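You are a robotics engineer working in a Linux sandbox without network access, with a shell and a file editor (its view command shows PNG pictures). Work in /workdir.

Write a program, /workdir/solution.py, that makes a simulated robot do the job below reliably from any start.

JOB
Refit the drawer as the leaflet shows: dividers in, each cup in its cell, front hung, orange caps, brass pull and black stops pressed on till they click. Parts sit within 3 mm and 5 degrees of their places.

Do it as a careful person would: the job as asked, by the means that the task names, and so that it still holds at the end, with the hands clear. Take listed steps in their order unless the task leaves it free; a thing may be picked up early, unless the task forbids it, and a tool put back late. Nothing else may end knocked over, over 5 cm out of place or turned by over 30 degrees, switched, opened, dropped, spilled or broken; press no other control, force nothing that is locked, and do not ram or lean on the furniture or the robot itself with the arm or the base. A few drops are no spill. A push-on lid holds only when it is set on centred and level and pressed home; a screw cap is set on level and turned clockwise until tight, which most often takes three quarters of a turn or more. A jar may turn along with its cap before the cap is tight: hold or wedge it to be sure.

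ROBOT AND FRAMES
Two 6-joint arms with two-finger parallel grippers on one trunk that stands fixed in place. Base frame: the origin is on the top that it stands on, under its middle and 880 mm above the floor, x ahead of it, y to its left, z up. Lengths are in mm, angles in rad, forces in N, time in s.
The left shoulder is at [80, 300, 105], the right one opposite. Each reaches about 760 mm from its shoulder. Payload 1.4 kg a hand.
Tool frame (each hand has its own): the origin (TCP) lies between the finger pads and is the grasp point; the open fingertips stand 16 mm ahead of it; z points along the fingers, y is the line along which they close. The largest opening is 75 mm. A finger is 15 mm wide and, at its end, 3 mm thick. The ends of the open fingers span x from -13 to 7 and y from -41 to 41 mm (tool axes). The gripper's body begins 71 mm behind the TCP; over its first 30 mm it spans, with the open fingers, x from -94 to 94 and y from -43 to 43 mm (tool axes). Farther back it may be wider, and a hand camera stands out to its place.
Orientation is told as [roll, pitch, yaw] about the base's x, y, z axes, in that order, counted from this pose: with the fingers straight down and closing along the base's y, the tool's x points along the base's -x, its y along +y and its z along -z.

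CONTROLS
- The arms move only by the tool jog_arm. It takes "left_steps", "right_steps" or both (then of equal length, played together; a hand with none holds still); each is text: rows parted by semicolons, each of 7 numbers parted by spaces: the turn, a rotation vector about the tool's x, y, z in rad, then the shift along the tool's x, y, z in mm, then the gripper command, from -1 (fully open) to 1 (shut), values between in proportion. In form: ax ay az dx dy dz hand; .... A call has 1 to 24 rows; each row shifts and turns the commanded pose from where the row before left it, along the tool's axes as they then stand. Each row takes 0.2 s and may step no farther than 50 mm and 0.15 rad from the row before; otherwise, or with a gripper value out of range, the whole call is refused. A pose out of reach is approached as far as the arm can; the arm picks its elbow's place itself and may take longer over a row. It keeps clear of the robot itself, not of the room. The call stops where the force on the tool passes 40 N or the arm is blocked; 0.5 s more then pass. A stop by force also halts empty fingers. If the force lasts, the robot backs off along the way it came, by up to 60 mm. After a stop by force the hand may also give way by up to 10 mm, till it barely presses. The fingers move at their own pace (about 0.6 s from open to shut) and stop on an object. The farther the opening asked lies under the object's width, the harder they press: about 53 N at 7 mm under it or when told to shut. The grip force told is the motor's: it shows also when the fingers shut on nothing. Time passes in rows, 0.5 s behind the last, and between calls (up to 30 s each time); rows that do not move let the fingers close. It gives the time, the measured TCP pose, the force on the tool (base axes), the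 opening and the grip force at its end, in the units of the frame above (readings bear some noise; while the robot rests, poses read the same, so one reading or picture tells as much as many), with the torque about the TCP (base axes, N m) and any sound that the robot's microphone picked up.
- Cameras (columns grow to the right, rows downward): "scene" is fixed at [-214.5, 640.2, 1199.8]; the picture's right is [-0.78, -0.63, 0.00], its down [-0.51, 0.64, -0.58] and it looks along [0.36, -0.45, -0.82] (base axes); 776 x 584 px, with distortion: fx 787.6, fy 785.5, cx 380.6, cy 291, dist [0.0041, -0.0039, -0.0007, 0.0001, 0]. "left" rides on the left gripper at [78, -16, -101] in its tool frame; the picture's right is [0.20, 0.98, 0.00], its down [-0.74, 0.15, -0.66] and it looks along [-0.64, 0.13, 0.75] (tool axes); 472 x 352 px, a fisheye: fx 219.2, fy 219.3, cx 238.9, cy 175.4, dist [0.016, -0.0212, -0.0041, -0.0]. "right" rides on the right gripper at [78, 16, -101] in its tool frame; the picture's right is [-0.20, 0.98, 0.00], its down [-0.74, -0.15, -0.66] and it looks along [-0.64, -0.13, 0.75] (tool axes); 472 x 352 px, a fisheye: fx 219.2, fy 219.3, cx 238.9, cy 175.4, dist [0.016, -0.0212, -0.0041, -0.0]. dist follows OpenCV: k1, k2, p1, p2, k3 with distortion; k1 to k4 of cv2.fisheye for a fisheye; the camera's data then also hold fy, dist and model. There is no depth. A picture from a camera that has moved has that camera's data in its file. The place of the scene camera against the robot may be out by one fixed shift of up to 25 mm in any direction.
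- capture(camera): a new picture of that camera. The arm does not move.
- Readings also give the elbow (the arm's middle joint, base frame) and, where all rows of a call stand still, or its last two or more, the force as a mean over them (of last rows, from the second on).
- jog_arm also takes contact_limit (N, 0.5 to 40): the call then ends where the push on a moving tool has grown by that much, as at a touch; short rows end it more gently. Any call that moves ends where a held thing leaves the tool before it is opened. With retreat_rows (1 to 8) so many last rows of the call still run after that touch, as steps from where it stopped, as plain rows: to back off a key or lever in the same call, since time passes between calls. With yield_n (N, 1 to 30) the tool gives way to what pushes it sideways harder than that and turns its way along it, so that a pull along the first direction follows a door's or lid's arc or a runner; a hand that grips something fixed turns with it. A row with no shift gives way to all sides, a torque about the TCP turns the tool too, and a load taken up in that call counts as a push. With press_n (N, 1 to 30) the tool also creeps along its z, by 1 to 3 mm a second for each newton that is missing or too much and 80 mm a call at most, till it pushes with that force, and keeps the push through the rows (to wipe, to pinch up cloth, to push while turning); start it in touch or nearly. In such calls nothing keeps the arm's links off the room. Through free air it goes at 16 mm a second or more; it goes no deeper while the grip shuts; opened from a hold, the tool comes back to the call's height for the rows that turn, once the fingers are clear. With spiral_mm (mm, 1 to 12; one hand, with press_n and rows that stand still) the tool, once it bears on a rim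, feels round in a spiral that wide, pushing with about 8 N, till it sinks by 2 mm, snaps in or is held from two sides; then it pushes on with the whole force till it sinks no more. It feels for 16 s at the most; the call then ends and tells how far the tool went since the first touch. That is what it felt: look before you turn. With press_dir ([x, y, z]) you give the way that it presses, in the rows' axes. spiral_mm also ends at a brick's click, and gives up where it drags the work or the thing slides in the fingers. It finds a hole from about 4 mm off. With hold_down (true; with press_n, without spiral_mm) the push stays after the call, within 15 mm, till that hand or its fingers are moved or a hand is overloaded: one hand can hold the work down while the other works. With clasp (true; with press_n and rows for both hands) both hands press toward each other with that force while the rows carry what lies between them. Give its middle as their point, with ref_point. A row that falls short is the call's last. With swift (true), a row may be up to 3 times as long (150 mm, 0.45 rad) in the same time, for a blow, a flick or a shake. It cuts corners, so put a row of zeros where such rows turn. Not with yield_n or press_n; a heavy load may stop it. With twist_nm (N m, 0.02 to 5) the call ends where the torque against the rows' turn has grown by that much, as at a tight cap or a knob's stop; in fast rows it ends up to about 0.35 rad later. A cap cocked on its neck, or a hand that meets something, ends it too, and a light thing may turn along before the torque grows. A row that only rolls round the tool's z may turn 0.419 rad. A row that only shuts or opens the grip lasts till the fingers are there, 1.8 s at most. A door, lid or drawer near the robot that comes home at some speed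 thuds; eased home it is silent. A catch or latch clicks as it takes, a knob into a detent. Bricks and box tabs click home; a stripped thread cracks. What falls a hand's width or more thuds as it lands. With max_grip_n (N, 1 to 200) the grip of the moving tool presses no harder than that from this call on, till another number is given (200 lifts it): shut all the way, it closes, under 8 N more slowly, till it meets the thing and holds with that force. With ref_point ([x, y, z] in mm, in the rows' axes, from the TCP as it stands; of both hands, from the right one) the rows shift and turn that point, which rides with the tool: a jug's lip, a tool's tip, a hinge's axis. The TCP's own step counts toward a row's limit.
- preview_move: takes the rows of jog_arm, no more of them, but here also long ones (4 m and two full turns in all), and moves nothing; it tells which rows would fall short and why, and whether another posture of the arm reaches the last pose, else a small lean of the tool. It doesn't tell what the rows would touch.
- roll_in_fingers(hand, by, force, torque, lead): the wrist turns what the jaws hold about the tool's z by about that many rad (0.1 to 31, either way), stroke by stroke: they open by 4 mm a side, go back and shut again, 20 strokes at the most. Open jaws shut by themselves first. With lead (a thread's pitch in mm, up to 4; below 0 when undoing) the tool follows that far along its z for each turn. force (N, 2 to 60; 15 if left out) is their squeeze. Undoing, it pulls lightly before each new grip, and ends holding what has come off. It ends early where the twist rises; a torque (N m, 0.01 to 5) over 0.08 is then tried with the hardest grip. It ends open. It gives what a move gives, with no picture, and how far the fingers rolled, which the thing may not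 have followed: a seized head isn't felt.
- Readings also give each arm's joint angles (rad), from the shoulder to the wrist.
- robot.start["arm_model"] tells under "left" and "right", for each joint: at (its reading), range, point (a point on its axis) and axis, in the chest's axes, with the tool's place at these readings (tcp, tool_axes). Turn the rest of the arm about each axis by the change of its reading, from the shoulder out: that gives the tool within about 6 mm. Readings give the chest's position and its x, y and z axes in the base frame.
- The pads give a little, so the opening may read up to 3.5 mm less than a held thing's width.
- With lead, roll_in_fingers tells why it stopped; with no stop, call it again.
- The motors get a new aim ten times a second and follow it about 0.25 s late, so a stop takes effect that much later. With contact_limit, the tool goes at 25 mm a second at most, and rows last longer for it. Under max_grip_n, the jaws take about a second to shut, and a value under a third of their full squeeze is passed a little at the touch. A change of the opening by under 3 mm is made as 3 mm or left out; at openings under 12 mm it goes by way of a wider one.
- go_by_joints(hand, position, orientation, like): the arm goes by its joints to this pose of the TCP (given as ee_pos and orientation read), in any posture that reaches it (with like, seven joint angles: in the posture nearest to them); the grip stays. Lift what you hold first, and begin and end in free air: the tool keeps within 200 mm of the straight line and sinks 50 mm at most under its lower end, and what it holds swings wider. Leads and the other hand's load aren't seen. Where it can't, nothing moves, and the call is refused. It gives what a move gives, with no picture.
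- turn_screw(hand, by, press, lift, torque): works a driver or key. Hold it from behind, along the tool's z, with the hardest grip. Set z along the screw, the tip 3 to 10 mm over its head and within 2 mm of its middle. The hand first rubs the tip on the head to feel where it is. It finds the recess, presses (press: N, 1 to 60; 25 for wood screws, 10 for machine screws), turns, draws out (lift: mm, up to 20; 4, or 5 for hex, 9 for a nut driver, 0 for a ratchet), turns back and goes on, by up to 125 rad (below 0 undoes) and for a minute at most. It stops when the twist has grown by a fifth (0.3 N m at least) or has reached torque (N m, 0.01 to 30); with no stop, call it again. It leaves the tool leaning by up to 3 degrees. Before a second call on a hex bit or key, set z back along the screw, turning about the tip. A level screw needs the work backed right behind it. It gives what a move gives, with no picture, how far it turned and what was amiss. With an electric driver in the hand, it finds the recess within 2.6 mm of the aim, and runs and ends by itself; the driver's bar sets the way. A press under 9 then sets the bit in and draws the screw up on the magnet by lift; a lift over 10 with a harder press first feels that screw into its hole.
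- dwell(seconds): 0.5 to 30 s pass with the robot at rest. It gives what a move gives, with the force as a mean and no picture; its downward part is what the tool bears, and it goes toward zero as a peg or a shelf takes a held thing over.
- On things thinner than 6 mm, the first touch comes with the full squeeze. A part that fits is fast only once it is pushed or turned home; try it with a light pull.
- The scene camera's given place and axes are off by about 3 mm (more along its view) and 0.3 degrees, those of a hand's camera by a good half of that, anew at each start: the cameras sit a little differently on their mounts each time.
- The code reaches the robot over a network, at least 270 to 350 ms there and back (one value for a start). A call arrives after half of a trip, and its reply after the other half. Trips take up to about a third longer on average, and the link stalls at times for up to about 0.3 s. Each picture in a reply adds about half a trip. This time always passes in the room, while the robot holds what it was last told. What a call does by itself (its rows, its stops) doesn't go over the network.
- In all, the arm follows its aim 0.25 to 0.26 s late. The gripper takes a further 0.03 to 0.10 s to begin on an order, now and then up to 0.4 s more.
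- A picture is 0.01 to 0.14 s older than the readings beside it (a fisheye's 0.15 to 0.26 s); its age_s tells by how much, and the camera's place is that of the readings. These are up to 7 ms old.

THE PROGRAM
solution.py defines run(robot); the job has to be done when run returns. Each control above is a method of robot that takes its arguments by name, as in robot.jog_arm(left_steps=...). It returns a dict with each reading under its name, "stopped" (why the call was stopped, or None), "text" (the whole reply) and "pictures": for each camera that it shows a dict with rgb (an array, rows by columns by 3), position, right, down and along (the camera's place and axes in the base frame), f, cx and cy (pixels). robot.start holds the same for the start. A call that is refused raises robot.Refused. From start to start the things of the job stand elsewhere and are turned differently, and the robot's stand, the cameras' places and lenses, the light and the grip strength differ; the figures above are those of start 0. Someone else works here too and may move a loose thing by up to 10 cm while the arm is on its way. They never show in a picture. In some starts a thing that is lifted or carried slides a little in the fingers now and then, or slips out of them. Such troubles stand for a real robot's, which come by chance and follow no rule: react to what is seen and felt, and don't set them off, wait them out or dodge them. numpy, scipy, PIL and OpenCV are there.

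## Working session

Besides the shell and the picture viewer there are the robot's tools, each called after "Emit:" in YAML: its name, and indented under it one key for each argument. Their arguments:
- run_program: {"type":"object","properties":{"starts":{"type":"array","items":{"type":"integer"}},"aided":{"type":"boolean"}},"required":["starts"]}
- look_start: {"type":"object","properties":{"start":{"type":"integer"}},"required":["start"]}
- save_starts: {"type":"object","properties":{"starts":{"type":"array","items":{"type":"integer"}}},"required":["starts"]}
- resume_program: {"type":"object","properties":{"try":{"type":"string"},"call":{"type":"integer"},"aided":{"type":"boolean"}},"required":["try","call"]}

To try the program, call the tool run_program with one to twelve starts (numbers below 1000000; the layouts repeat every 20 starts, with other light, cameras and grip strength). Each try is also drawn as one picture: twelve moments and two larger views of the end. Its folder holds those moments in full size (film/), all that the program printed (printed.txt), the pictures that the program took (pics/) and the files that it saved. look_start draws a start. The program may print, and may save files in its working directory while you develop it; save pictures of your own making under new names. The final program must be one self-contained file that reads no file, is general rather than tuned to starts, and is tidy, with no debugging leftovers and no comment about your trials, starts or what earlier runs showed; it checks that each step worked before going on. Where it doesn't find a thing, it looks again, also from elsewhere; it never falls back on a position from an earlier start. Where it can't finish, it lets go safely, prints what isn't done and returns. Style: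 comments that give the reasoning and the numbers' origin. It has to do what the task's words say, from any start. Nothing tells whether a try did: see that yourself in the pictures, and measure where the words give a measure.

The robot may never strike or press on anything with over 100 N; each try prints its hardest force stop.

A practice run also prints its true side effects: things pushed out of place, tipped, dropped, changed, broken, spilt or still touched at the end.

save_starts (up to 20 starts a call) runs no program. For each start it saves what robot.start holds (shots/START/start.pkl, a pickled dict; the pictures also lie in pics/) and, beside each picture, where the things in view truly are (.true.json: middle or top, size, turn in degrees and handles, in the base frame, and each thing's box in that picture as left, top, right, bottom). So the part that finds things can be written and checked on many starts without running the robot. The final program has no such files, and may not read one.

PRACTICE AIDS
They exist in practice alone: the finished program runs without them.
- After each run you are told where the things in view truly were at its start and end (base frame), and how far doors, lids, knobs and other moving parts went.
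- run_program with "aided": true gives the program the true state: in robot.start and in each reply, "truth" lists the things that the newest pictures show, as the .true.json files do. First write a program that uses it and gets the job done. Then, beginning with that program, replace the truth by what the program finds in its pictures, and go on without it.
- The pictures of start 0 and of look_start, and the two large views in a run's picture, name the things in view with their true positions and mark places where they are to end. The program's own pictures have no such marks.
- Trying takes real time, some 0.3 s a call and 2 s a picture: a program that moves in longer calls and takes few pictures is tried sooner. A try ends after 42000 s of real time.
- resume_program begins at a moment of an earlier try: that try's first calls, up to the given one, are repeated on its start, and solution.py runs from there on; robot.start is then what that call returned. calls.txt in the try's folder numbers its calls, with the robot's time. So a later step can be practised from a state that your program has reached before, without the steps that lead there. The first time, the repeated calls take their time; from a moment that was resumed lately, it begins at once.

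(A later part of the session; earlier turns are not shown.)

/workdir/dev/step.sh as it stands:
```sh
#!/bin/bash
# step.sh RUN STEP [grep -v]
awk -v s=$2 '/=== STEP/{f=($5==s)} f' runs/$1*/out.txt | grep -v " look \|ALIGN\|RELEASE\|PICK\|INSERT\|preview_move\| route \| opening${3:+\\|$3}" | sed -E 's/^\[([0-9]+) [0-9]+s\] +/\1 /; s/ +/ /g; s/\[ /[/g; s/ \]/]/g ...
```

Emit:
run_program:
  starts: [74,75,76,77,78,79,80,81,82,83,84,85]
  aided: true

```text
start 74: the program ran to its end; ended at 1930 s after 995 calls; force stops 0; side effects: none; picture: runs/026_start74/film.png
truly, at the start (base frame, mm): long divider middle [330.0, 408.0, 34.0], turned 0.0 degrees; long divider middle [330.0, 371.0, 34.0], turned 0.0 degrees; short divider middle [285.0, 334.0, 34.0], turned 0.0 degrees; short divider middle [285.0, 297.0, 34.0], turned 0.0 degrees; short divider middle [285.0, 260.0, 34.0], turned 0.0 degrees; short divider middle [285.0, 223.0, 34.0], turned 0.0 degrees; sage drawer front panel middle [340.0, -393.0, 62.0], turned 0.0 degrees; red insert cup middle [315.0, -309.0, 42.0], turned -90.0 degrees; blue insert cup middle [315.0, -227.0, 42.0], turned -90.0 degrees; yellow insert cup middle [407.0, -244.0, 42.0], turned -90.0 degrees; white insert cup middle [407.0, -326.0, 42.0], turned -90.0 degrees; brass edge pull middle [183.0, -292.0, 30.0], turned -90.0 degrees; locking cap middle [250.0, -213.0, 24.0], turned -90.0 degrees; rubber stop middle [250.0, -306.0, 23.0], turned -90.0 degrees; locking cap middle [250.0, -259.0, 24.0], turned -90.0 degrees; rubber stop middle [193.0, -213.0, 23.0], turned -90.0 degrees
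truly, at the end (base frame, mm): long divider middle [263.0, 0.0, 48.0], turned -90.0 degrees; long divider middle [331.0, 0.0, 48.0], turned -90.0 degrees; short divider middle [297.0, 90.0, 48.0], turned 0.0 degrees; short divider middle [297.0, -30.0, 48.0], turned 0.0 degrees; short divider middle [297.0, -90.0, 48.0], turned 0.0 degrees; short divider middle [297.0, 30.0, 48.0], turned 0.0 degrees; sage drawer front panel middle [193.0, 0.0, 74.0], turned -90.0 degrees; red insert cup middle [298.0, 60.0, 56.0], turned -90.0 degrees; blue insert cup middle [364.0, 0.0, 56.0], turned -91.0 degrees; yellow insert cup middle [298.0, -60.0, 56.0], turned -90.0 degrees; white insert cup middle [228.0, -1.0, 56.0], turned -90.0 degrees; brass edge pull middle [169.0, 0.0, 112.0], turned -90.0 degrees; locking cap middle [210.0, -126.0, 97.0], turned -61.0 degrees; rubber stop middle [404.0, -120.0, 93.0], turned 0.0 degrees; locking cap middle [210.0, 126.0, 97.0], turned -31.0 degrees; rubber stop middle [404.0, 120.0, 93.0], turned -31.0 degrees
Setback: the left arm is held up.
Setback: the black stop does not go in.
Setback: the left arm stopped: stopped in row 5 (left hand): the arm was blocked (hand on something outside); the commanded pose is now the measured one.
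The drawer is refitted.

start 75: the program ran to its end; ended at 1883 s after 1011 calls; force stops 0; side effects: none; picture: runs/026_start75/film.png
truly, at the start (base frame, mm): long divider middle [330.0, 408.0, 34.0], turned 0.0 degrees; long divider middle [330.0, 371.0, 34.0], turned 0.0 degrees; short divider middle [285.0, 334.0, 34.0], turned 0.0 degrees; short divider middle [285.0, 297.0, 34.0], turned 0.0 degrees; short divider middle [285.0, 260.0, 34.0], turned 0.0 degrees; short divider middle [285.0, 223.0, 34.0], turned 0.0 degrees; sage drawer front panel middle [340.0, -393.0, 62.0], turned 0.0 degrees; red insert cup middle [315.0, -309.0, 42.0], turned -90.0 degrees; blue insert cup middle [328.0, -224.0, 42.0], turned 12.0 degrees; yellow insert cup middle [407.0, -244.0, 42.0], turned -90.0 degrees; white insert cup middle [407.0, -326.0, 42.0], turned -90.0 degrees; brass edge pull middle [183.0, -292.0, 30.0], turned -90.0 degrees; locking cap middle [250.0, -213.0, 24.0], turned -90.0 degrees; rubber stop middle [250.0, -306.0, 23.0], turned -90.0 degrees; locking cap middle [250.0, -259.0, 24.0], turned -90.0 degrees; rubber stop middle [193.0, -213.0, 23.0], turned -90.0 degrees
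truly, at the end (base frame, mm): long divider middle [263.0, 1.0, 48.0], turned -90.0 degrees; long divider middle [331.0, 1.0, 48.0], turned -90.0 degrees; short divider middle [297.0, -29.0, 48.0], turned 0.0 degrees; short divider middle [297.0, 31.0, 48.0], turned 0.0 degrees; short divider middle [297.0, -89.0, 48.0], turned 0.0 degrees; short divider middle [297.0, 90.0, 48.0], turned 0.0 degrees; sage drawer front panel middle [193.0, 0.0, 74.0], turned -90.0 degrees; red insert cup middle [297.0, 60.0, 56.0], turned -90.0 degrees; blue insert cup middle [367.0, -1.0, 56.0], turned -90.0 degrees; yellow insert cup middle [297.0, -60.0, 56.0], turned -89.0 degrees; white insert cup middle [228.0, 1.0, 56.0], turned -89.0 degrees; brass edge pull middle [169.0, 0.0, 112.0], turned -90.0 degrees; locking cap middle [210.0, 126.0, 97.0], turned 61.0 degrees; rubber stop middle [404.0, -120.0, 93.0], turned 0.0 degrees; locking cap middle [210.0, -126.0, 97.0], turned -61.0 degrees; rubber stop middle [404.0, 120.0, 93.0], turned 29.0 degrees
The drawer is refitted.

start 76: the program ran to its end; ended at 1726 s after 881 calls; force stops 0; side effects: none; picture: runs/026_start76/film.png
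truly, at the start (base frame, mm): long divider middle [330.0, 408.0, 34.0], turned 0.0 degrees; long divider middle [330.0, 371.0, 34.0], turned 0.0 degrees; short divider middle [285.0, 334.0, 34.0], turned 0.0 degrees; short divider middle [285.0, 297.0, 34.0], turned 0.0 degrees; short divider middle [285.0, 260.0, 34.0], turned 0.0 degrees; short divider middle [285.0, 223.0, 34.0], turned 0.0 degrees; sage drawer front panel middle [340.0, -393.0, 62.0], turned 0.0 degrees; red insert cup middle [315.0, -309.0, 42.0], turned -90.0 degrees; blue insert cup middle [315.0, -227.0, 42.0], turned -90.0 degrees; yellow insert cup middle [407.0, -244.0, 42.0], turned -90.0 degrees; white insert cup middle [407.0, -326.0, 42.0], turned -90.0 degrees; brass edge pull middle [183.0, -292.0, 30.0], turned -90.0 degrees; locking cap middle [250.0, -213.0, 24.0], turned -90.0 degrees; rubber stop middle [250.0, -306.0, 23.0], turned -90.0 degrees; locking cap middle [250.0, -259.0, 24.0], turned -90.0 degrees; rubber stop middle [193.0, -213.0, 23.0], turned -90.0 degrees
truly, at the end (base frame, mm): long divider middle [263.0, 0.0, 48.0], turned -90.0 degrees; long divider middle [331.0, 0.0, 48.0], turned -90.0 degrees; short divider middle [297.0, 90.0, 48.0], turned 0.0 degrees; short divider middle [297.0, -30.0, 48.0], turned 0.0 degrees; short divider middle [297.0, -90.0, 48.0], turned 0.0 degrees; short divider middle [297.0, 30.0, 48.0], turned 0.0 degrees; sage drawer front panel middle [193.0, -1.0, 74.0], turned -90.0 degrees; red insert cup middle [296.0, 61.0, 56.0], turned -90.0 degrees; blue insert cup middle [365.0, -1.0, 56.0], turned -90.0 degrees; yellow insert cup middle [297.0, -61.0, 56.0], turned -89.0 degrees; white insert cup middle [227.0,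 -2.0, 56.0], turned -90.0 degrees; brass edge pull middle [168.0, -1.0, 112.0], turned -90.0 degrees; locking cap middle [210.0, -126.0, 97.0], turned -60.0 degrees; rubber stop middle [404.0, 120.0, 93.0], turned 149.0 degrees; locking cap middle [210.0, 126.0, 97.0], turned 2.0 degrees; rubber stop middle [404.0, -120.0, 93.0], turned 1.0 degrees
The drawer is refitted.

start 77: the program ran to its end; ended at 1795 s after 931 calls; force stops 0; side effects: none; picture: runs/026_start77/film.png
truly, at the start (base frame, mm): long divider middle [330.0, 408.0, 34.0], turned 0.0 degrees; long divider middle [330.0, 371.0, 34.0], turned 0.0 degrees; short divider middle [285.0, 334.0, 34.0], turned 0.0 degrees; short divider middle [285.0, 297.0, 34.0], turned 0.0 degrees; short divider middle [285.0, 260.0, 34.0], turned 0.0 degrees; short divider middle [285.0, 223.0, 34.0], turned 0.0 degrees; sage drawer front panel middle [340.0, -393.0, 62.0], turned 0.0 degrees; red insert cup middle [315.0, -309.0, 42.0], turned -90.0 degrees; blue insert cup middle [315.0, -227.0, 42.0], turned -90.0 degrees; yellow insert cup middle [407.0, -244.0, 42.0], turned -90.0 degrees; white insert cup middle [407.0, -326.0, 42.0], turned -90.0 degrees; brass edge pull middle [183.0, -292.0, 30.0], turned -90.0 degrees; locking cap middle [250.0, -213.0, 24.0], turned -90.0 degrees; rubber stop middle [250.0, -306.0, 23.0], turned -90.0 degrees; locking cap middle [250.0, -259.0, 24.0], turned -90.0 degrees; rubber stop middle [193.0, -213.0, 23.0], turned -90.0 degrees
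truly, at the end (base frame, mm): long divider middle [263.0, 0.0, 48.0], turned -90.0 degrees; long divider middle [331.0, 0.0, 48.0], turned -90.0 degrees; short divider middle [297.0, 30.0, 48.0], turned 0.0 degrees; short divider middle [297.0, -90.0, 48.0], turned 0.0 degrees; short divider middle [297.0, -30.0, 48.0], turned 0.0 degrees; short divider middle [297.0, 90.0, 48.0], turned 0.0 degrees; sage drawer front panel middle [193.0, 1.0, 74.0], turned -90.0 degrees; red insert cup middle [297.0, 60.0, 56.0], turned -89.0 degrees; blue insert cup middle [366.0, 0.0, 56.0], turned -91.0 degrees; yellow insert cup middle [298.0, -60.0, 56.0], turned -90.0 degrees; white insert cup middle [228.0, -1.0, 56.0], turned -90.0 degrees; brass edge pull middle [169.0, 1.0, 112.0], turned -90.0 degrees; locking cap middle [210.0, 126.0, 97.0], turned 91.0 degrees; rubber stop middle [404.0, -120.0, 93.0], turned 0.0 degrees; locking cap middle [210.0, -126.0, 97.0], turned -60.0 degrees; rubber stop middle [404.0, 120.0, 93.0], turned -28.0 degrees
Setback: the right arm stopped: no reach.
The drawer is refitted.

start 78: the program ran to its end; ended at 1716 s after 736 calls; force stops 0; side effects: dr box is still touched; picture: runs/026_start78/film.png
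truly, at the start (base frame, mm): long divider middle [330.0, 408.0, 34.0], turned 0.0 degrees; long divider middle [330.0, 371.0, 34.0], turned 0.0 degrees; short divider middle [285.0, 334.0, 34.0], turned 0.0 degrees; short divider middle [285.0, 297.0, 34.0], turned 0.0 degrees; short divider middle [285.0, 260.0, 34.0], turned 0.0 degrees; short divider middle [285.0, 223.0, 34.0], turned 0.0 degrees; sage drawer front panel middle [340.0, -393.0, 62.0], turned 0.0 degrees; red insert cup middle [315.0, -309.0, 42.0], turned -90.0 degrees; blue insert cup middle [315.0, -227.0, 42.0], turned -90.0 degrees; yellow insert cup middle [407.0, -244.0, 42.0], turned -90.0 degrees; white insert cup middle [407.0, -326.0, 42.0], turned -90.0 degrees; brass edge pull middle [183.0, -292.0, 30.0], turned -90.0 degrees; locking cap middle [250.0, -213.0, 24.0], turned -90.0 degrees; rubber stop middle [255.0, -324.0, 23.0], turned 93.0 degrees; locking cap middle [250.0, -259.0, 24.0], turned -90.0 degrees; rubber stop middle [193.0, -213.0, 23.0], turned -90.0 degrees
truly, at the end (base frame, mm): long divider middle [223.0, 0.0, 50.0], turned -90.0 degrees; long divider middle [291.0, 0.0, 49.0], turned -90.0 degrees; short divider middle [257.0, 90.0, 50.0], turned 0.0 degrees; short divider middle [257.0, 30.0, 50.0], turned 0.0 degrees; short divider middle [257.0, -30.0, 50.0], turned 0.0 degrees; short divider middle [257.0, -90.0, 50.0], turned 0.0 degrees; sage drawer front panel middle [351.0, -295.0, 79.0], turned 94.0 degrees; red insert cup middle [257.0, 59.0, 58.0], turned 90.0 degrees; blue insert cup middle [326.0, -1.0, 57.0], turned -90.0 degrees; yellow insert cup middle [257.0, -60.0, 58.0], turned -89.0 degrees; white insert cup middle [187.0, -1.0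, 58.0], turned -90.0 degrees; brass edge pull middle [183.0, -292.0, 30.0], turned -90.0 degrees; rubber stop middle [255.0, -324.0, 23.0], turned 93.0 degrees; locking cap middle [250.0, -259.0, 24.0], turned -90.0 degrees; drawer work board middle [385.0, 0.0, 31.0], turned -90.0 degrees; maple drawer carcass middle [257.0, 0.0, 63.0], turned -90.0 degrees
Setback: the red cup is not where it was.
Setback: the right arm stopped: stopped in row 8 (right hand): the held thing left the tool; the commanded pose is now the measured one.
Setback: the right arm stopped: stopped in row 9 (right hand): the held thing left the tool; the commanded pose is now the measured one.
Setback: no grip on the front can be reached.
Setback: no grip on the front can be reached.
Setback: no grip on the front can be reached.
Setback: no grip on the front can be reached.
Setback: no grip on the front can be reached.
Setback: the fingers missed the front.
Setback: the left arm stopped: stopped in row 8 (left hand): the held thing left the tool; the commanded pose is now the measured one.
Setback: no grip on the front can be reached.
Setback: no grip on the front can be reached.
Setback: the fingers missed the front.
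step 11 <run_path>.Setback: one step failed 12 times

start 79: the program ran to its end; ended at 1975 s after 955 calls; force stops 1, the hardest at 41 N; side effects: none; picture: runs/026_start79/film.png
truly, at the start (base frame, mm): long divider middle [330.0, 408.0, 34.0], turned 0.0 degrees; long divider middle [330.0, 371.0, 34.0], turned 0.0 degrees; short divider middle [285.0, 334.0, 34.0], turned 0.0 degrees; short divider middle [285.0, 297.0, 34.0], turned 0.0 degrees; short divider middle [285.0, 260.0, 34.0], turned 0.0 degrees; short divider middle [285.0, 223.0, 34.0], turned 0.0 degrees; sage drawer front panel middle [340.0, -393.0, 62.0], turned 0.0 degrees; red insert cup middle [315.0, -309.0, 42.0], turned -90.0 degrees; blue insert cup middle [316.0, -213.0, 42.0], turned -128.0 degrees; yellow insert cup middle [407.0, -244.0, 42.0], turned -90.0 degrees; white insert cup middle [407.0, -326.0, 42.0], turned -90.0 degrees; brass edge pull middle [183.0, -292.0, 30.0], turned -90.0 degrees; locking cap middle [250.0, -213.0, 24.0], turned -90.0 degrees; rubber stop middle [233.0, -321.0, 23.0], turned -107.0 degrees; locking cap middle [250.0, -259.0, 24.0], turned -90.0 degrees; rubber stop middle [193.0, -213.0, 23.0], turned -90.0 degrees
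truly, at the end (base frame, mm): long divider middle [263.0, 0.0, 48.0], turned -90.0 degrees; long divider middle [332.0, 0.0, 48.0], turned -90.0 degrees; short divider middle [297.0, 90.0, 48.0], turned 0.0 degrees; short divider middle [297.0, 29.0, 48.0], turned 0.0 degrees; short divider middle [297.0, -30.0, 48.0], turned 0.0 degrees; short divider middle [298.0, -90.0, 48.0], turned 0.0 degrees; sage drawer front panel middle [194.0, -1.0, 74.0], turned -90.0 degrees; red insert cup middle [298.0, 58.0, 56.0], turned -90.0 degrees; blue insert cup middle [366.0, 0.0, 56.0], turned -91.0 degrees; yellow insert cup middle [297.0, -61.0, 56.0], turned -89.0 degrees; white insert cup middle [229.0, 0.0, 56.0], turned -90.0 degrees; brass edge pull middle [169.0, -1.0, 112.0], turned -90.0 degrees; locking cap middle [210.0, 125.0, 97.0], turned 38.0 degrees; rubber stop middle [404.0, 120.0, 93.0], turned -46.0 degrees; locking cap middle [211.0, -127.0, 97.0], turned -90.0 degrees; rubber stop middle [405.0, -120.0, 93.0], turned -125.0 degrees
Setback: the orange cap is not where it was.
Setback: the left arm stopped: stopped in row 3 (left hand): the force on the tool passed its limit at 41 N (the readings are from after the stop); the commanded pose is now the measured one.
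Setback: the left arm is held up.
Setback: the left arm is held up.
Setback: the left arm is held up.
Setback: the left arm is held up.
Setback: the fingers do not come down over the black stop.
The drawer is refitted.

start 80: the program ran to its end; ended at 1655 s after 869 calls; force stops 0; side effects: none; picture: runs/026_start80/film.png
truly, at the start (base frame, mm): long divider middle [330.0, 408.0, 34.0], turned 0.0 degrees; long divider middle [330.0, 371.0, 34.0], turned 0.0 degrees; short divider middle [285.0, 334.0, 34.0], turned 0.0 degrees; short divider middle [285.0, 297.0, 34.0], turned 0.0 degrees; short divider middle [285.0, 260.0, 34.0], turned 0.0 degrees; short divider middle [285.0, 223.0, 34.0], turned 0.0 degrees; sage drawer front panel middle [340.0, -393.0, 62.0], turned 0.0 degrees; red insert cup middle [315.0, -309.0, 42.0], turned -90.0 degrees; blue insert cup middle [315.0, -227.0, 42.0], turned -90.0 degrees; yellow insert cup middle [407.0, -244.0, 42.0], turned -90.0 degrees; white insert cup middle [407.0, -326.0, 42.0], turned -90.0 degrees; brass edge pull middle [183.0, -292.0, 30.0], turned -90.0 degrees; locking cap middle [250.0, -213.0, 24.0], turned -90.0 degrees; rubber stop middle [250.0, -306.0, 23.0], turned -90.0 degrees; locking cap middle [250.0, -259.0, 24.0], turned -90.0 degrees; rubber stop middle [193.0, -213.0, 23.0], turned -90.0 degrees
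truly, at the end (base frame, mm): long divider middle [263.0, 0.0, 48.0], turned -90.0 degrees; long divider middle [331.0, 0.0, 48.0], turned -90.0 degrees; short divider middle [296.0, 30.0, 48.0], turned 0.0 degrees; short divider middle [297.0, -30.0, 48.0], turned 0.0 degrees; short divider middle [296.0, -90.0, 48.0], turned 0.0 degrees; short divider middle [296.0, 90.0, 48.0], turned 0.0 degrees; sage drawer front panel middle [193.0, -1.0, 74.0], turned -90.0 degrees; red insert cup middle [298.0, 60.0, 56.0], turned -90.0 degrees; blue insert cup middle [366.0, -1.0, 56.0], turned -91.0 degrees; yellow insert cup middle [297.0, -61.0, 56.0], turned -90.0 degrees; white insert cup middle [229.0, 0.0, 56.0], turned -89.0 degrees; locking cap middle [210.0, -126.0, 97.0], turned -61.0 degrees; rubber stop middle [404.0, -120.0, 93.0], turned 0.0 degrees; locking cap middle [210.0, 126.0, 97.0], turned 0.0 degrees; rubber stop middle [404.0, 120.0, 93.0], turned 89.0 degrees; maple drawer carcass middle [297.0, 0.0, 62.0], turned -90.0 degrees
Setback: the right arm stopped: no reach.
The drawer is refitted.

start 81: the program ran to its end; ended at 1769 s after 916 calls; force stops 1, the hardest at 41 N; side effects: none; picture: runs/026_start81/film.png
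truly, at the start (base frame, mm): long divider middle [330.0, 408.0, 34.0], turned 0.0 degrees; long divider middle [330.0, 371.0, 34.0], turned 0.0 degrees; short divider middle [285.0, 334.0, 34.0], turned 0.0 degrees; short divider middle [285.0, 297.0, 34.0], turned 0.0 degrees; short divider middle [285.0, 260.0, 34.0], turned 0.0 degrees; short divider middle [285.0, 223.0, 34.0], turned 0.0 degrees; sage drawer front panel middle [340.0, -393.0, 62.0], turned 0.0 degrees; red insert cup middle [315.0, -309.0, 42.0], turned -90.0 degrees; blue insert cup middle [315.0, -227.0, 42.0], turned -90.0 degrees; yellow insert cup middle [407.0, -244.0, 42.0], turned -90.0 degrees; white insert cup middle [407.0, -326.0, 42.0], turned -90.0 degrees; brass edge pull middle [183.0, -292.0, 30.0], turned -90.0 degrees; locking cap middle [250.0, -213.0, 24.0], turned -90.0 degrees; rubber stop middle [250.0, -306.0, 23.0], turned -90.0 degrees; locking cap middle [234.0, -272.0, 24.0], turned -141.0 degrees; rubber stop middle [193.0, -213.0, 23.0], turned -90.0 degrees
truly, at the end (base frame, mm): long divider middle [263.0, 0.0, 48.0], turned -90.0 degrees; long divider middle [331.0, 0.0, 48.0], turned -90.0 degrees; short divider middle [296.0, 90.0, 48.0], turned 0.0 degrees; short divider middle [297.0, 30.0, 48.0], turned 0.0 degrees; short divider middle [296.0, -90.0, 48.0], turned 0.0 degrees; short divider middle [296.0, -30.0, 48.0], turned 0.0 degrees; sage drawer front panel middle [193.0, -1.0, 74.0], turned -90.0 degrees; red insert cup middle [297.0, 60.0, 56.0], turned -90.0 degrees; blue insert cup middle [365.0, 1.0, 56.0], turned -91.0 degrees; yellow insert cup middle [297.0, -61.0, 56.0], turned -89.0 degrees; white insert cup middle [229.0,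 1.0, 56.0], turned -90.0 degrees; brass edge pull middle [168.0, -1.0, 112.0], turned -90.0 degrees; locking cap middle [210.0, -126.0, 97.0], turned -60.0 degrees; rubber stop middle [404.0, 120.0, 93.0], turned -1.0 degrees; rubber stop middle [404.0, -120.0, 93.0], turned -59.0 degrees; maple drawer carcass middle [297.0, 0.0, 62.0], turned -90.0 degrees
Setback: the left arm stopped: stopped in row 4 (left hand): the force on the tool passed its limit at 41 N (the readings are from after the stop); the commanded pose is now the measured one.
The drawer is refitted.

start 82: the program ran to its end; ended at 1164 s after 520 calls; force stops 0; side effects: none; picture: runs/026_start82/film.png
truly, at the start (base frame, mm): long divider middle [330.0, 408.0, 34.0], turned 0.0 degrees; long divider middle [330.0, 371.0, 34.0], turned 0.0 degrees; short divider middle [285.0, 334.0, 34.0], turned 0.0 degrees; short divider middle [285.0, 297.0, 34.0], turned 0.0 degrees; short divider middle [285.0, 260.0, 34.0], turned 0.0 degrees; short divider middle [285.0, 223.0, 34.0], turned 0.0 degrees; sage drawer front panel middle [340.0, -393.0, 62.0], turned 0.0 degrees; red insert cup middle [315.0, -309.0, 42.0], turned -90.0 degrees; blue insert cup middle [315.0, -227.0, 42.0], turned -90.0 degrees; yellow insert cup middle [407.0, -244.0, 42.0], turned -90.0 degrees; white insert cup middle [407.0, -326.0, 42.0], turned -90.0 degrees; brass edge pull middle [183.0, -292.0, 30.0], turned -90.0 degrees; locking cap middle [250.0, -213.0, 24.0], turned -90.0 degrees; rubber stop middle [250.0, -306.0, 23.0], turned -90.0 degrees; locking cap middle [250.0, -259.0, 24.0], turned -90.0 degrees; drawer work board middle [385.0, 0.0, 31.0], turned -90.0 degrees
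truly, at the end (base frame, mm): long divider middle [263.0, 0.0, 48.0], turned -90.0 degrees; long divider middle [331.0, 0.0, 48.0], turned -90.0 degrees; short divider middle [297.0, -30.0, 48.0], turned 0.0 degrees; short divider middle [297.0, 90.0, 48.0], turned 0.0 degrees; short divider middle [296.0, -90.0, 48.0], turned 0.0 degrees; short divider middle [296.0, 30.0, 48.0], turned 0.0 degrees; sage drawer front panel middle [340.0, -393.0, 62.0], turned 0.0 degrees; red insert cup middle [296.0, 61.0, 56.0], turned -91.0 degrees; blue insert cup middle [365.0, -1.0, 56.0], turned -90.0 degrees; yellow insert cup middle [472.0, -258.0, 42.0], turned -90.0 degrees; white insert cup middle [407.0, -326.0, 42.0], turned -90.0 degrees; brass edge pull middle [183.0, -292.0, 30.0], turned -90.0 degrees; locking cap middle [250.0, -213.0, 24.0], turned -90.0 degrees; rubber stop middle [250.0, -306.0, 23.0], turned -90.0 degrees; locking cap middle [250.0, -259.0, 24.0], turned -90.0 degrees; rubber stop middle [212.0, -209.0, 23.0], turned 176.0 degrees
Setback: the fingers missed the yellow cup.
Setback: no grip on the yellow cup can be reached.
Setback: no grip on the yellow cup can be reached.
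Setback: no grip on the yellow cup can be reached.
Setback: no grip on the yellow cup can be reached.
Setback: no grip on the yellow cup can be reached.
Setback: no grip on the yellow cup can be reached.
Setback: no grip on the yellow cup can be reached.
Setback: no grip on the yellow cup can be reached.
Setback: no grip on the yellow cup can be reached.
Setback: no grip on the yellow cup can be reached.
Setback: no grip on the yellow cup can be reached.
step 9 <run_path>.Setback: one step failed 12 times

start 83: the program ran to its end; ended at 1783 s after 893 calls; force stops 0; side effects: none; picture: runs/026_start83/film.png
truly, at the start (base frame, mm): long divider middle [330.0, 408.0, 34.0], turned 0.0 degrees; long divider middle [330.0, 371.0, 34.0], turned 0.0 degrees; short divider middle [285.0, 334.0, 34.0], turned 0.0 degrees; short divider middle [285.0, 297.0, 34.0], turned 0.0 degrees; short divider middle [285.0, 260.0, 34.0], turned 0.0 degrees; short divider middle [285.0, 223.0, 34.0], turned 0.0 degrees; sage drawer front panel middle [340.0, -393.0, 62.0], turned 0.0 degrees; red insert cup middle [315.0, -309.0, 42.0], turned -90.0 degrees; blue insert cup middle [315.0, -227.0, 42.0], turned -90.0 degrees; yellow insert cup middle [407.0, -244.0, 42.0], turned -90.0 degrees; white insert cup middle [407.0, -326.0, 42.0], turned -90.0 degrees; brass edge pull middle [183.0, -292.0, 30.0], turned -90.0 degrees; locking cap middle [250.0, -213.0, 24.0], turned -90.0 degrees; rubber stop middle [257.0, -299.0, 23.0], turned -136.0 degrees; locking cap middle [250.0, -259.0, 24.0], turned -90.0 degrees; drawer work board middle [385.0, 0.0, 31.0], turned -90.0 degrees
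truly, at the end (base frame, mm): long divider middle [263.0, 0.0, 48.0], turned -90.0 degrees; long divider middle [331.0, 0.0, 48.0], turned -90.0 degrees; short divider middle [297.0, 30.0, 48.0], turned 0.0 degrees; short divider middle [297.0, -30.0, 48.0], turned 0.0 degrees; short divider middle [297.0, -90.0, 48.0], turned 0.0 degrees; short divider middle [297.0, 90.0, 48.0], turned 0.0 degrees; sage drawer front panel middle [193.0, 1.0, 74.0], turned -90.0 degrees; red insert cup middle [298.0, 60.0, 56.0], turned -90.0 degrees; blue insert cup middle [366.0, -1.0, 56.0], turned -90.0 degrees; yellow insert cup middle [298.0, -61.0, 56.0], turned -90.0 degrees; white insert cup middle [229.0, 0.0, 56.0], turned -89.0 degrees; brass edge pull middle [168.0, 1.0, 112.0], turned -90.0 degrees; locking cap middle [210.0, -126.0, 97.0], turned -61.0 degrees; rubber stop middle [404.0, -120.0, 93.0], turned -76.0 degrees; locking cap middle [210.0, 126.0, 97.0], turned 90.0 degrees; rubber stop middle [404.0, 120.0, 93.0], turned 2.0 degrees
Setback: the fingers do not come down over the brass pull.
The drawer is refitted.

start 84: the program ran to its end; ended at 1759 s after 890 calls; force stops 1, the hardest at 42 N; side effects: none; picture: runs/026_start84/film.png
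truly, at the start (base frame, mm): long divider middle [330.0, 408.0, 34.0], turned 0.0 degrees; long divider middle [330.0, 371.0, 34.0], turned 0.0 degrees; short divider middle [285.0, 334.0, 34.0], turned 0.0 degrees; short divider middle [285.0, 297.0, 34.0], turned 0.0 degrees; short divider middle [285.0, 260.0, 34.0], turned 0.0 degrees; short divider middle [285.0, 223.0, 34.0], turned 0.0 degrees; sage drawer front panel middle [340.0, -393.0, 62.0], turned 0.0 degrees; red insert cup middle [315.0, -309.0, 42.0], turned -90.0 degrees; blue insert cup middle [315.0, -227.0, 42.0], turned -90.0 degrees; yellow insert cup middle [407.0, -244.0, 42.0], turned -90.0 degrees; white insert cup middle [395.0, -315.0, 42.0], turned -99.0 degrees; brass edge pull middle [183.0, -292.0, 30.0], turned -90.0 degrees; locking cap middle [250.0, -213.0, 24.0], turned -90.0 degrees; rubber stop middle [250.0, -306.0, 23.0], turned -90.0 degrees; locking cap middle [250.0, -259.0, 24.0], turned -90.0 degrees; rubber stop middle [193.0, -213.0, 23.0], turned -90.0 degrees
truly, at the end (base frame, mm): long divider middle [263.0, 0.0, 48.0], turned -90.0 degrees; long divider middle [331.0, 0.0, 48.0], turned -90.0 degrees; short divider middle [297.0, 90.0, 48.0], turned 0.0 degrees; short divider middle [297.0, -30.0, 48.0], turned 0.0 degrees; short divider middle [297.0, -90.0, 48.0], turned 0.0 degrees; short divider middle [297.0, 30.0, 48.0], turned 0.0 degrees; sage drawer front panel middle [193.0, 0.0, 74.0], turned -90.0 degrees; red insert cup middle [298.0, 59.0, 56.0], turned -90.0 degrees; blue insert cup middle [366.0, -1.0, 56.0], turned -90.0 degrees; yellow insert cup middle [298.0, -59.0, 56.0], turned -90.0 degrees; white insert cup middle [229.0, 0.0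, 56.0], turned -90.0 degrees; brass edge pull middle [169.0, 0.0, 112.0], turned -90.0 degrees; locking cap middle [210.0, -126.0, 97.0], turned 0.0 degrees; rubber stop middle [404.0, 120.0, 93.0], turned 61.0 degrees; rubber stop middle [404.0, -120.0, 93.0], turned -120.0 degrees; maple drawer carcass middle [297.0, 0.0, 62.0], turned -90.0 degrees
Setback: the right arm stopped: stopped in row 3 (right hand): the force on the tool passed its limit at 42 N (the readings are from after the stop); the commanded pose is now the measured one.
The drawer is refitted.

start 85: the program ran to its end; ended at 1594 s after 706 calls; force stops 0; side effects: dr front on the floor; picture: runs/026_start85/film.png
truly, at the start (base frame, mm): long divider middle [330.0, 408.0, 34.0], turned 0.0 degrees; long divider middle [330.0, 371.0, 34.0], turned 0.0 degrees; short divider middle [285.0, 334.0, 34.0], turned 0.0 degrees; short divider middle [285.0, 297.0, 34.0], turned 0.0 degrees; short divider middle [285.0, 260.0, 34.0], turned 0.0 degrees; short divider middle [285.0, 223.0, 34.0], turned 0.0 degrees; sage drawer front panel middle [340.0, -393.0, 62.0], turned 0.0 degrees; red insert cup middle [315.0, -309.0, 42.0], turned -90.0 degrees; blue insert cup middle [315.0, -227.0, 42.0], turned -90.0 degrees; yellow insert cup middle [407.0, -244.0, 42.0], turned -90.0 degrees; white insert cup middle [407.0, -326.0, 42.0], turned -90.0 degrees; brass edge pull middle [183.0, -292.0, 30.0], turned -90.0 degrees; locking cap middle [248.0, -222.0, 24.0], turned 28.0 degrees; rubber stop middle [250.0, -306.0, 23.0], turned -90.0 degrees; locking cap middle [250.0, -259.0, 24.0], turned -90.0 degrees; rubber stop middle [193.0, -213.0, 23.0], turned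 -90.0 degrees
truly, at the end (base frame, mm): long divider middle [263.0, 0.0, 48.0], turned -90.0 degrees; long divider middle [331.0, 0.0, 48.0], turned -90.0 degrees; short divider middle [297.0, 90.0, 48.0], turned 0.0 degrees; short divider middle [296.0, 30.0, 48.0], turned 0.0 degrees; short divider middle [297.0, -90.0, 48.0], turned 0.0 degrees; short divider middle [297.0, -30.0, 48.0], turned 0.0 degrees; red insert cup middle [297.0, 60.0, 56.0], turned -89.0 degrees; blue insert cup middle [366.0, -1.0, 56.0], turned -91.0 degrees; yellow insert cup middle [297.0, -58.0, 56.0], turned -90.0 degrees; white insert cup middle [229.0, 0.0, 56.0], turned -89.0 degrees; brass edge pull middle [183.0, -292.0, 30.0], turned -90.0 degrees; locking cap middle [248.0, -222.0, 24.0], turned 28.0 degrees; rubber stop middle [250.0, -306.0, 23.0], turned -90.0 degrees; locking cap middle [250.0, -259.0, 24.0], turned -90.0 degrees; rubber stop middle [193.0, -213.0, 23.0], turned -90.0 degrees; maple drawer carcass middle [297.0, 0.0, 62.0], turned -90.0 degrees
Setback: the blue cup is not where it was.
Setback: the right arm is held up.
Setback: the right arm stopped: stopped in row 4 (right hand): the held thing left the tool; the commanded pose is now the measured one.
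Setback: no grip on the front can be reached.
Setback: no grip on the front can be reached.
Setback: the fingers missed the front.
Setback: no grip on the front can be reached.
Setback: the front cannot be found.
Setback: no grip on the front can be reached.
Setback: no grip on the front can be reached.
Setback: no grip on the front can be reached.
Setback: no grip on the front can be reached.
Setback: no grip on the front can be reached.
step 11 <run_path>.Setback: one step failed 12 times
```

```bash
cd /workdir; W=150 bash dev/step.sh 026_start85 11 | head -32; echo; W=150 bash dev/step.sh 026_start78 11 | head -40
```

```text
516 === STEP 11 real 1944
521 grip right front pick [340.2 -411.3 93.4] [0.2 0.2 -0.3] w 18 place [342.9 -369.3 94.] [0. -0. -95.4] RELAY
526 search front 1 fit 0.4 moved [-28.4 1.2 0.0] at [311.6 -409.7 15.5] [0.5 -0.2 89.6]
528 search front 1 fit 0.3 moved [-28.7 -0.9 0.2] at [282.8 -410.7 15.7] [0.5 -0.2 89.8]
530 search front 1 fit 0.3 moved [-28.8 -0.0 0.7] at [254. -410.8 16.4] [0.5 -0. 89.8]
534 SET_DOWN
539 m front 1 fit 0.2 moved [0.2 -0. 0.0] at [345.9 -362.7 36.] [1.4 -0.2 -5.2]
539 search front 1 fit 0.2 moved [0.2 3.8 -0.3] at [346.1 -358.8 35.6] [1.3 -0.1 -5.1]
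539 search front 1 fit 0.2 moved [0.0 0.2 0.2] at [345.9 -362.5 36.2] [1. -0.2 -5.1]
540 r push 0 xyz [0.5 1. 5.4] z 16.4 Fz 8
544 search front 1 fit 0.1 moved [8.3 -1.8 -0.] at [352. -369.6 16.] [0. 0. -5.]
547 SETBACK the right arm is held up
548 <jog_arm> stopped in row 4 (right hand): the held thing left the tool; the commanded pose is now the md one heard: thud | stopped in row 4 (right 
548 SETBACK the right arm stopped: stopped in row 4 (right hand): the held thing left the tool; the commanded pose is now the md one
552 FIND front
563 DETECT front [418.3 -43.2 0.] [0.3 -0.2 179.6]
563 SETBACK no grip on the front can be reached
563 FIND front
574 DETECT front [418.8 -25.9 -0.] [0. 0. 180.]
574 SETBACK no grip on the front can be reached
574 FIND front
585 DETECT front [321.7 -130.2 29.4] [0.4 0.2 88.3]
586 grip right front pick [322.2 -130. 107.4] [-0.2 -8.2 -1.6] w 18 place [349.5 -378.6 94.] [-0. -8.6 -97.1] RELAY
591 search front 1 fit 0.2 moved [-18.3 0.6 0.7] at [303.4 -129.5 30.2] [0.3 0.3 88.]
593 search front 1 fit 0.3 moved [13.6 -13.8 0.0] at [317. -143.4 30.3] [0.3 0.1 89.4]
595 search front 1 fit 0.2 moved [8.3 -2.8 -0.0] at [325.4 -146.3 30.2] [0.5 0. 89.7]
598 SETBACK the fingers missed the front
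601 FIND front
612 DETECT front [418.7 -27.1 -0.] [0.1 0. 179.5]
612 SETBACK no grip on the front can be reached
612 FIND front
623 DETECT front None

483 === STEP 11 real 1757
488 grip right front pick [339.3 -411.3 94.8] [-0.1 -0.1 -0.2] w 18 place [360.2 -371.2 94.] [0. -0. -100.2] RELAY
493 search front 1 fit 0.5 moved [-1.3 -0.3 0.0] at [338. -411.8 16.8] [0.2 0.1 90.]
497 <jog_arm> stopped in row 8 (right hand): the held thing left the tool; the commanded pose is now the md one stopped in row 8 (right hand): the hel
497 SETBACK the right arm stopped: stopped in row 8 (right hand): the held thing left the tool; the commanded pose is now the md one
501 FIND front
512 DETECT front [335.1 -411.3 16.9] [0.1 -0.1 89.8]
513 grip right front pick [335.3 -411.4 94.9] [0.1 0.1 -0.2] w 18 place [348.3 -370.1 94.] [0. -0. -102.1] RELAY
518 search front 1 fit 0.5 moved [2.4 -0.4 -0.5] at [337.6 -411.7 16.3] [0.1 -0.2 89.9]
522 SET_DOWN
526 m front 1 fit 0.3 moved [0.2 -0.4 -0.8] at [350.4 -372.7 35.5] [0. -0.6 -12.]
526 search front 1 fit 0.4 moved [0.0 0.8 -2.6] at [350.5 -371.9 32.9] [0.4 -0.9 -12.]
527 r push 0 xyz [0.4 0.7 2.5] z 13.5 Fz 1
531 search front 1 fit 0.4 moved [0.1 -0.4 0.0] at [349.2 -369.6 16.] [0. -0.1 -12.]
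534 grip right front pick [349. -369.6 94.] [-0.1 -0. 78.] w 18 place [176. 0. 107.] [0. -0. 90.] final
539 search front 1 fit 0.5 moved [0.4 5.2 -0.0] at [349.7 -364.4 16.] [0.1 -0.1 -12.]
543 <jog_arm> stopped in row 9 (right hand): the held thing left the tool; the commanded pose is now the md one stopped in row 9 (right hand): the hel
543 SETBACK the right arm stopped: stopped in row 9 (right hand): the held thing left the tool; the commanded pose is now the md one
547 FIND front
558 DETECT front [419.4 35.9 -0.] [-0. -0. 179.7]
558 SETBACK no grip on the front can be reached
558 FIND front
569 DETECT front [418.8 25.4 -0.] [-0. 0. 179.9]
569 SETBACK no grip on the front can be reached
569 FIND front
580 DETECT front [417.9 33.2 0.5] [0. -0.3 -180.]
580 SETBACK no grip on the front can be reached
580 FIND front
591 DETECT front [418.7 27.3 -0.] [-0. 0. -179.9]
591 SETBACK no grip on the front can be reached
591 FIND front
602 DETECT front [418.2 -44.6 0.2] [-0.3 0.4 179.8]
602 SETBACK no grip on the front can be reached
602 FIND front
613 DETECT front [402.2 -119.9 16.] [0. -0.1 -11.6]
614 grip right front pick [402.1 -119.9 94.] [-0.1 -8.6 78.4] w 18 place [176. 0. 107.] [0. -8.6 90.] final
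619 search front 1 fit 0.3 moved [1.5 10.2 0.8] at [403.7 -109.6 16.8] [0.2 -0. -11.2]
621 search front 1 fit 0.3 moved [-0.0 -1.3 -0.] at [403.7 -111. 16.8] [0.3 -0. -11.1]
624 SETBACK the fingers missed the front
628 FIND front
```

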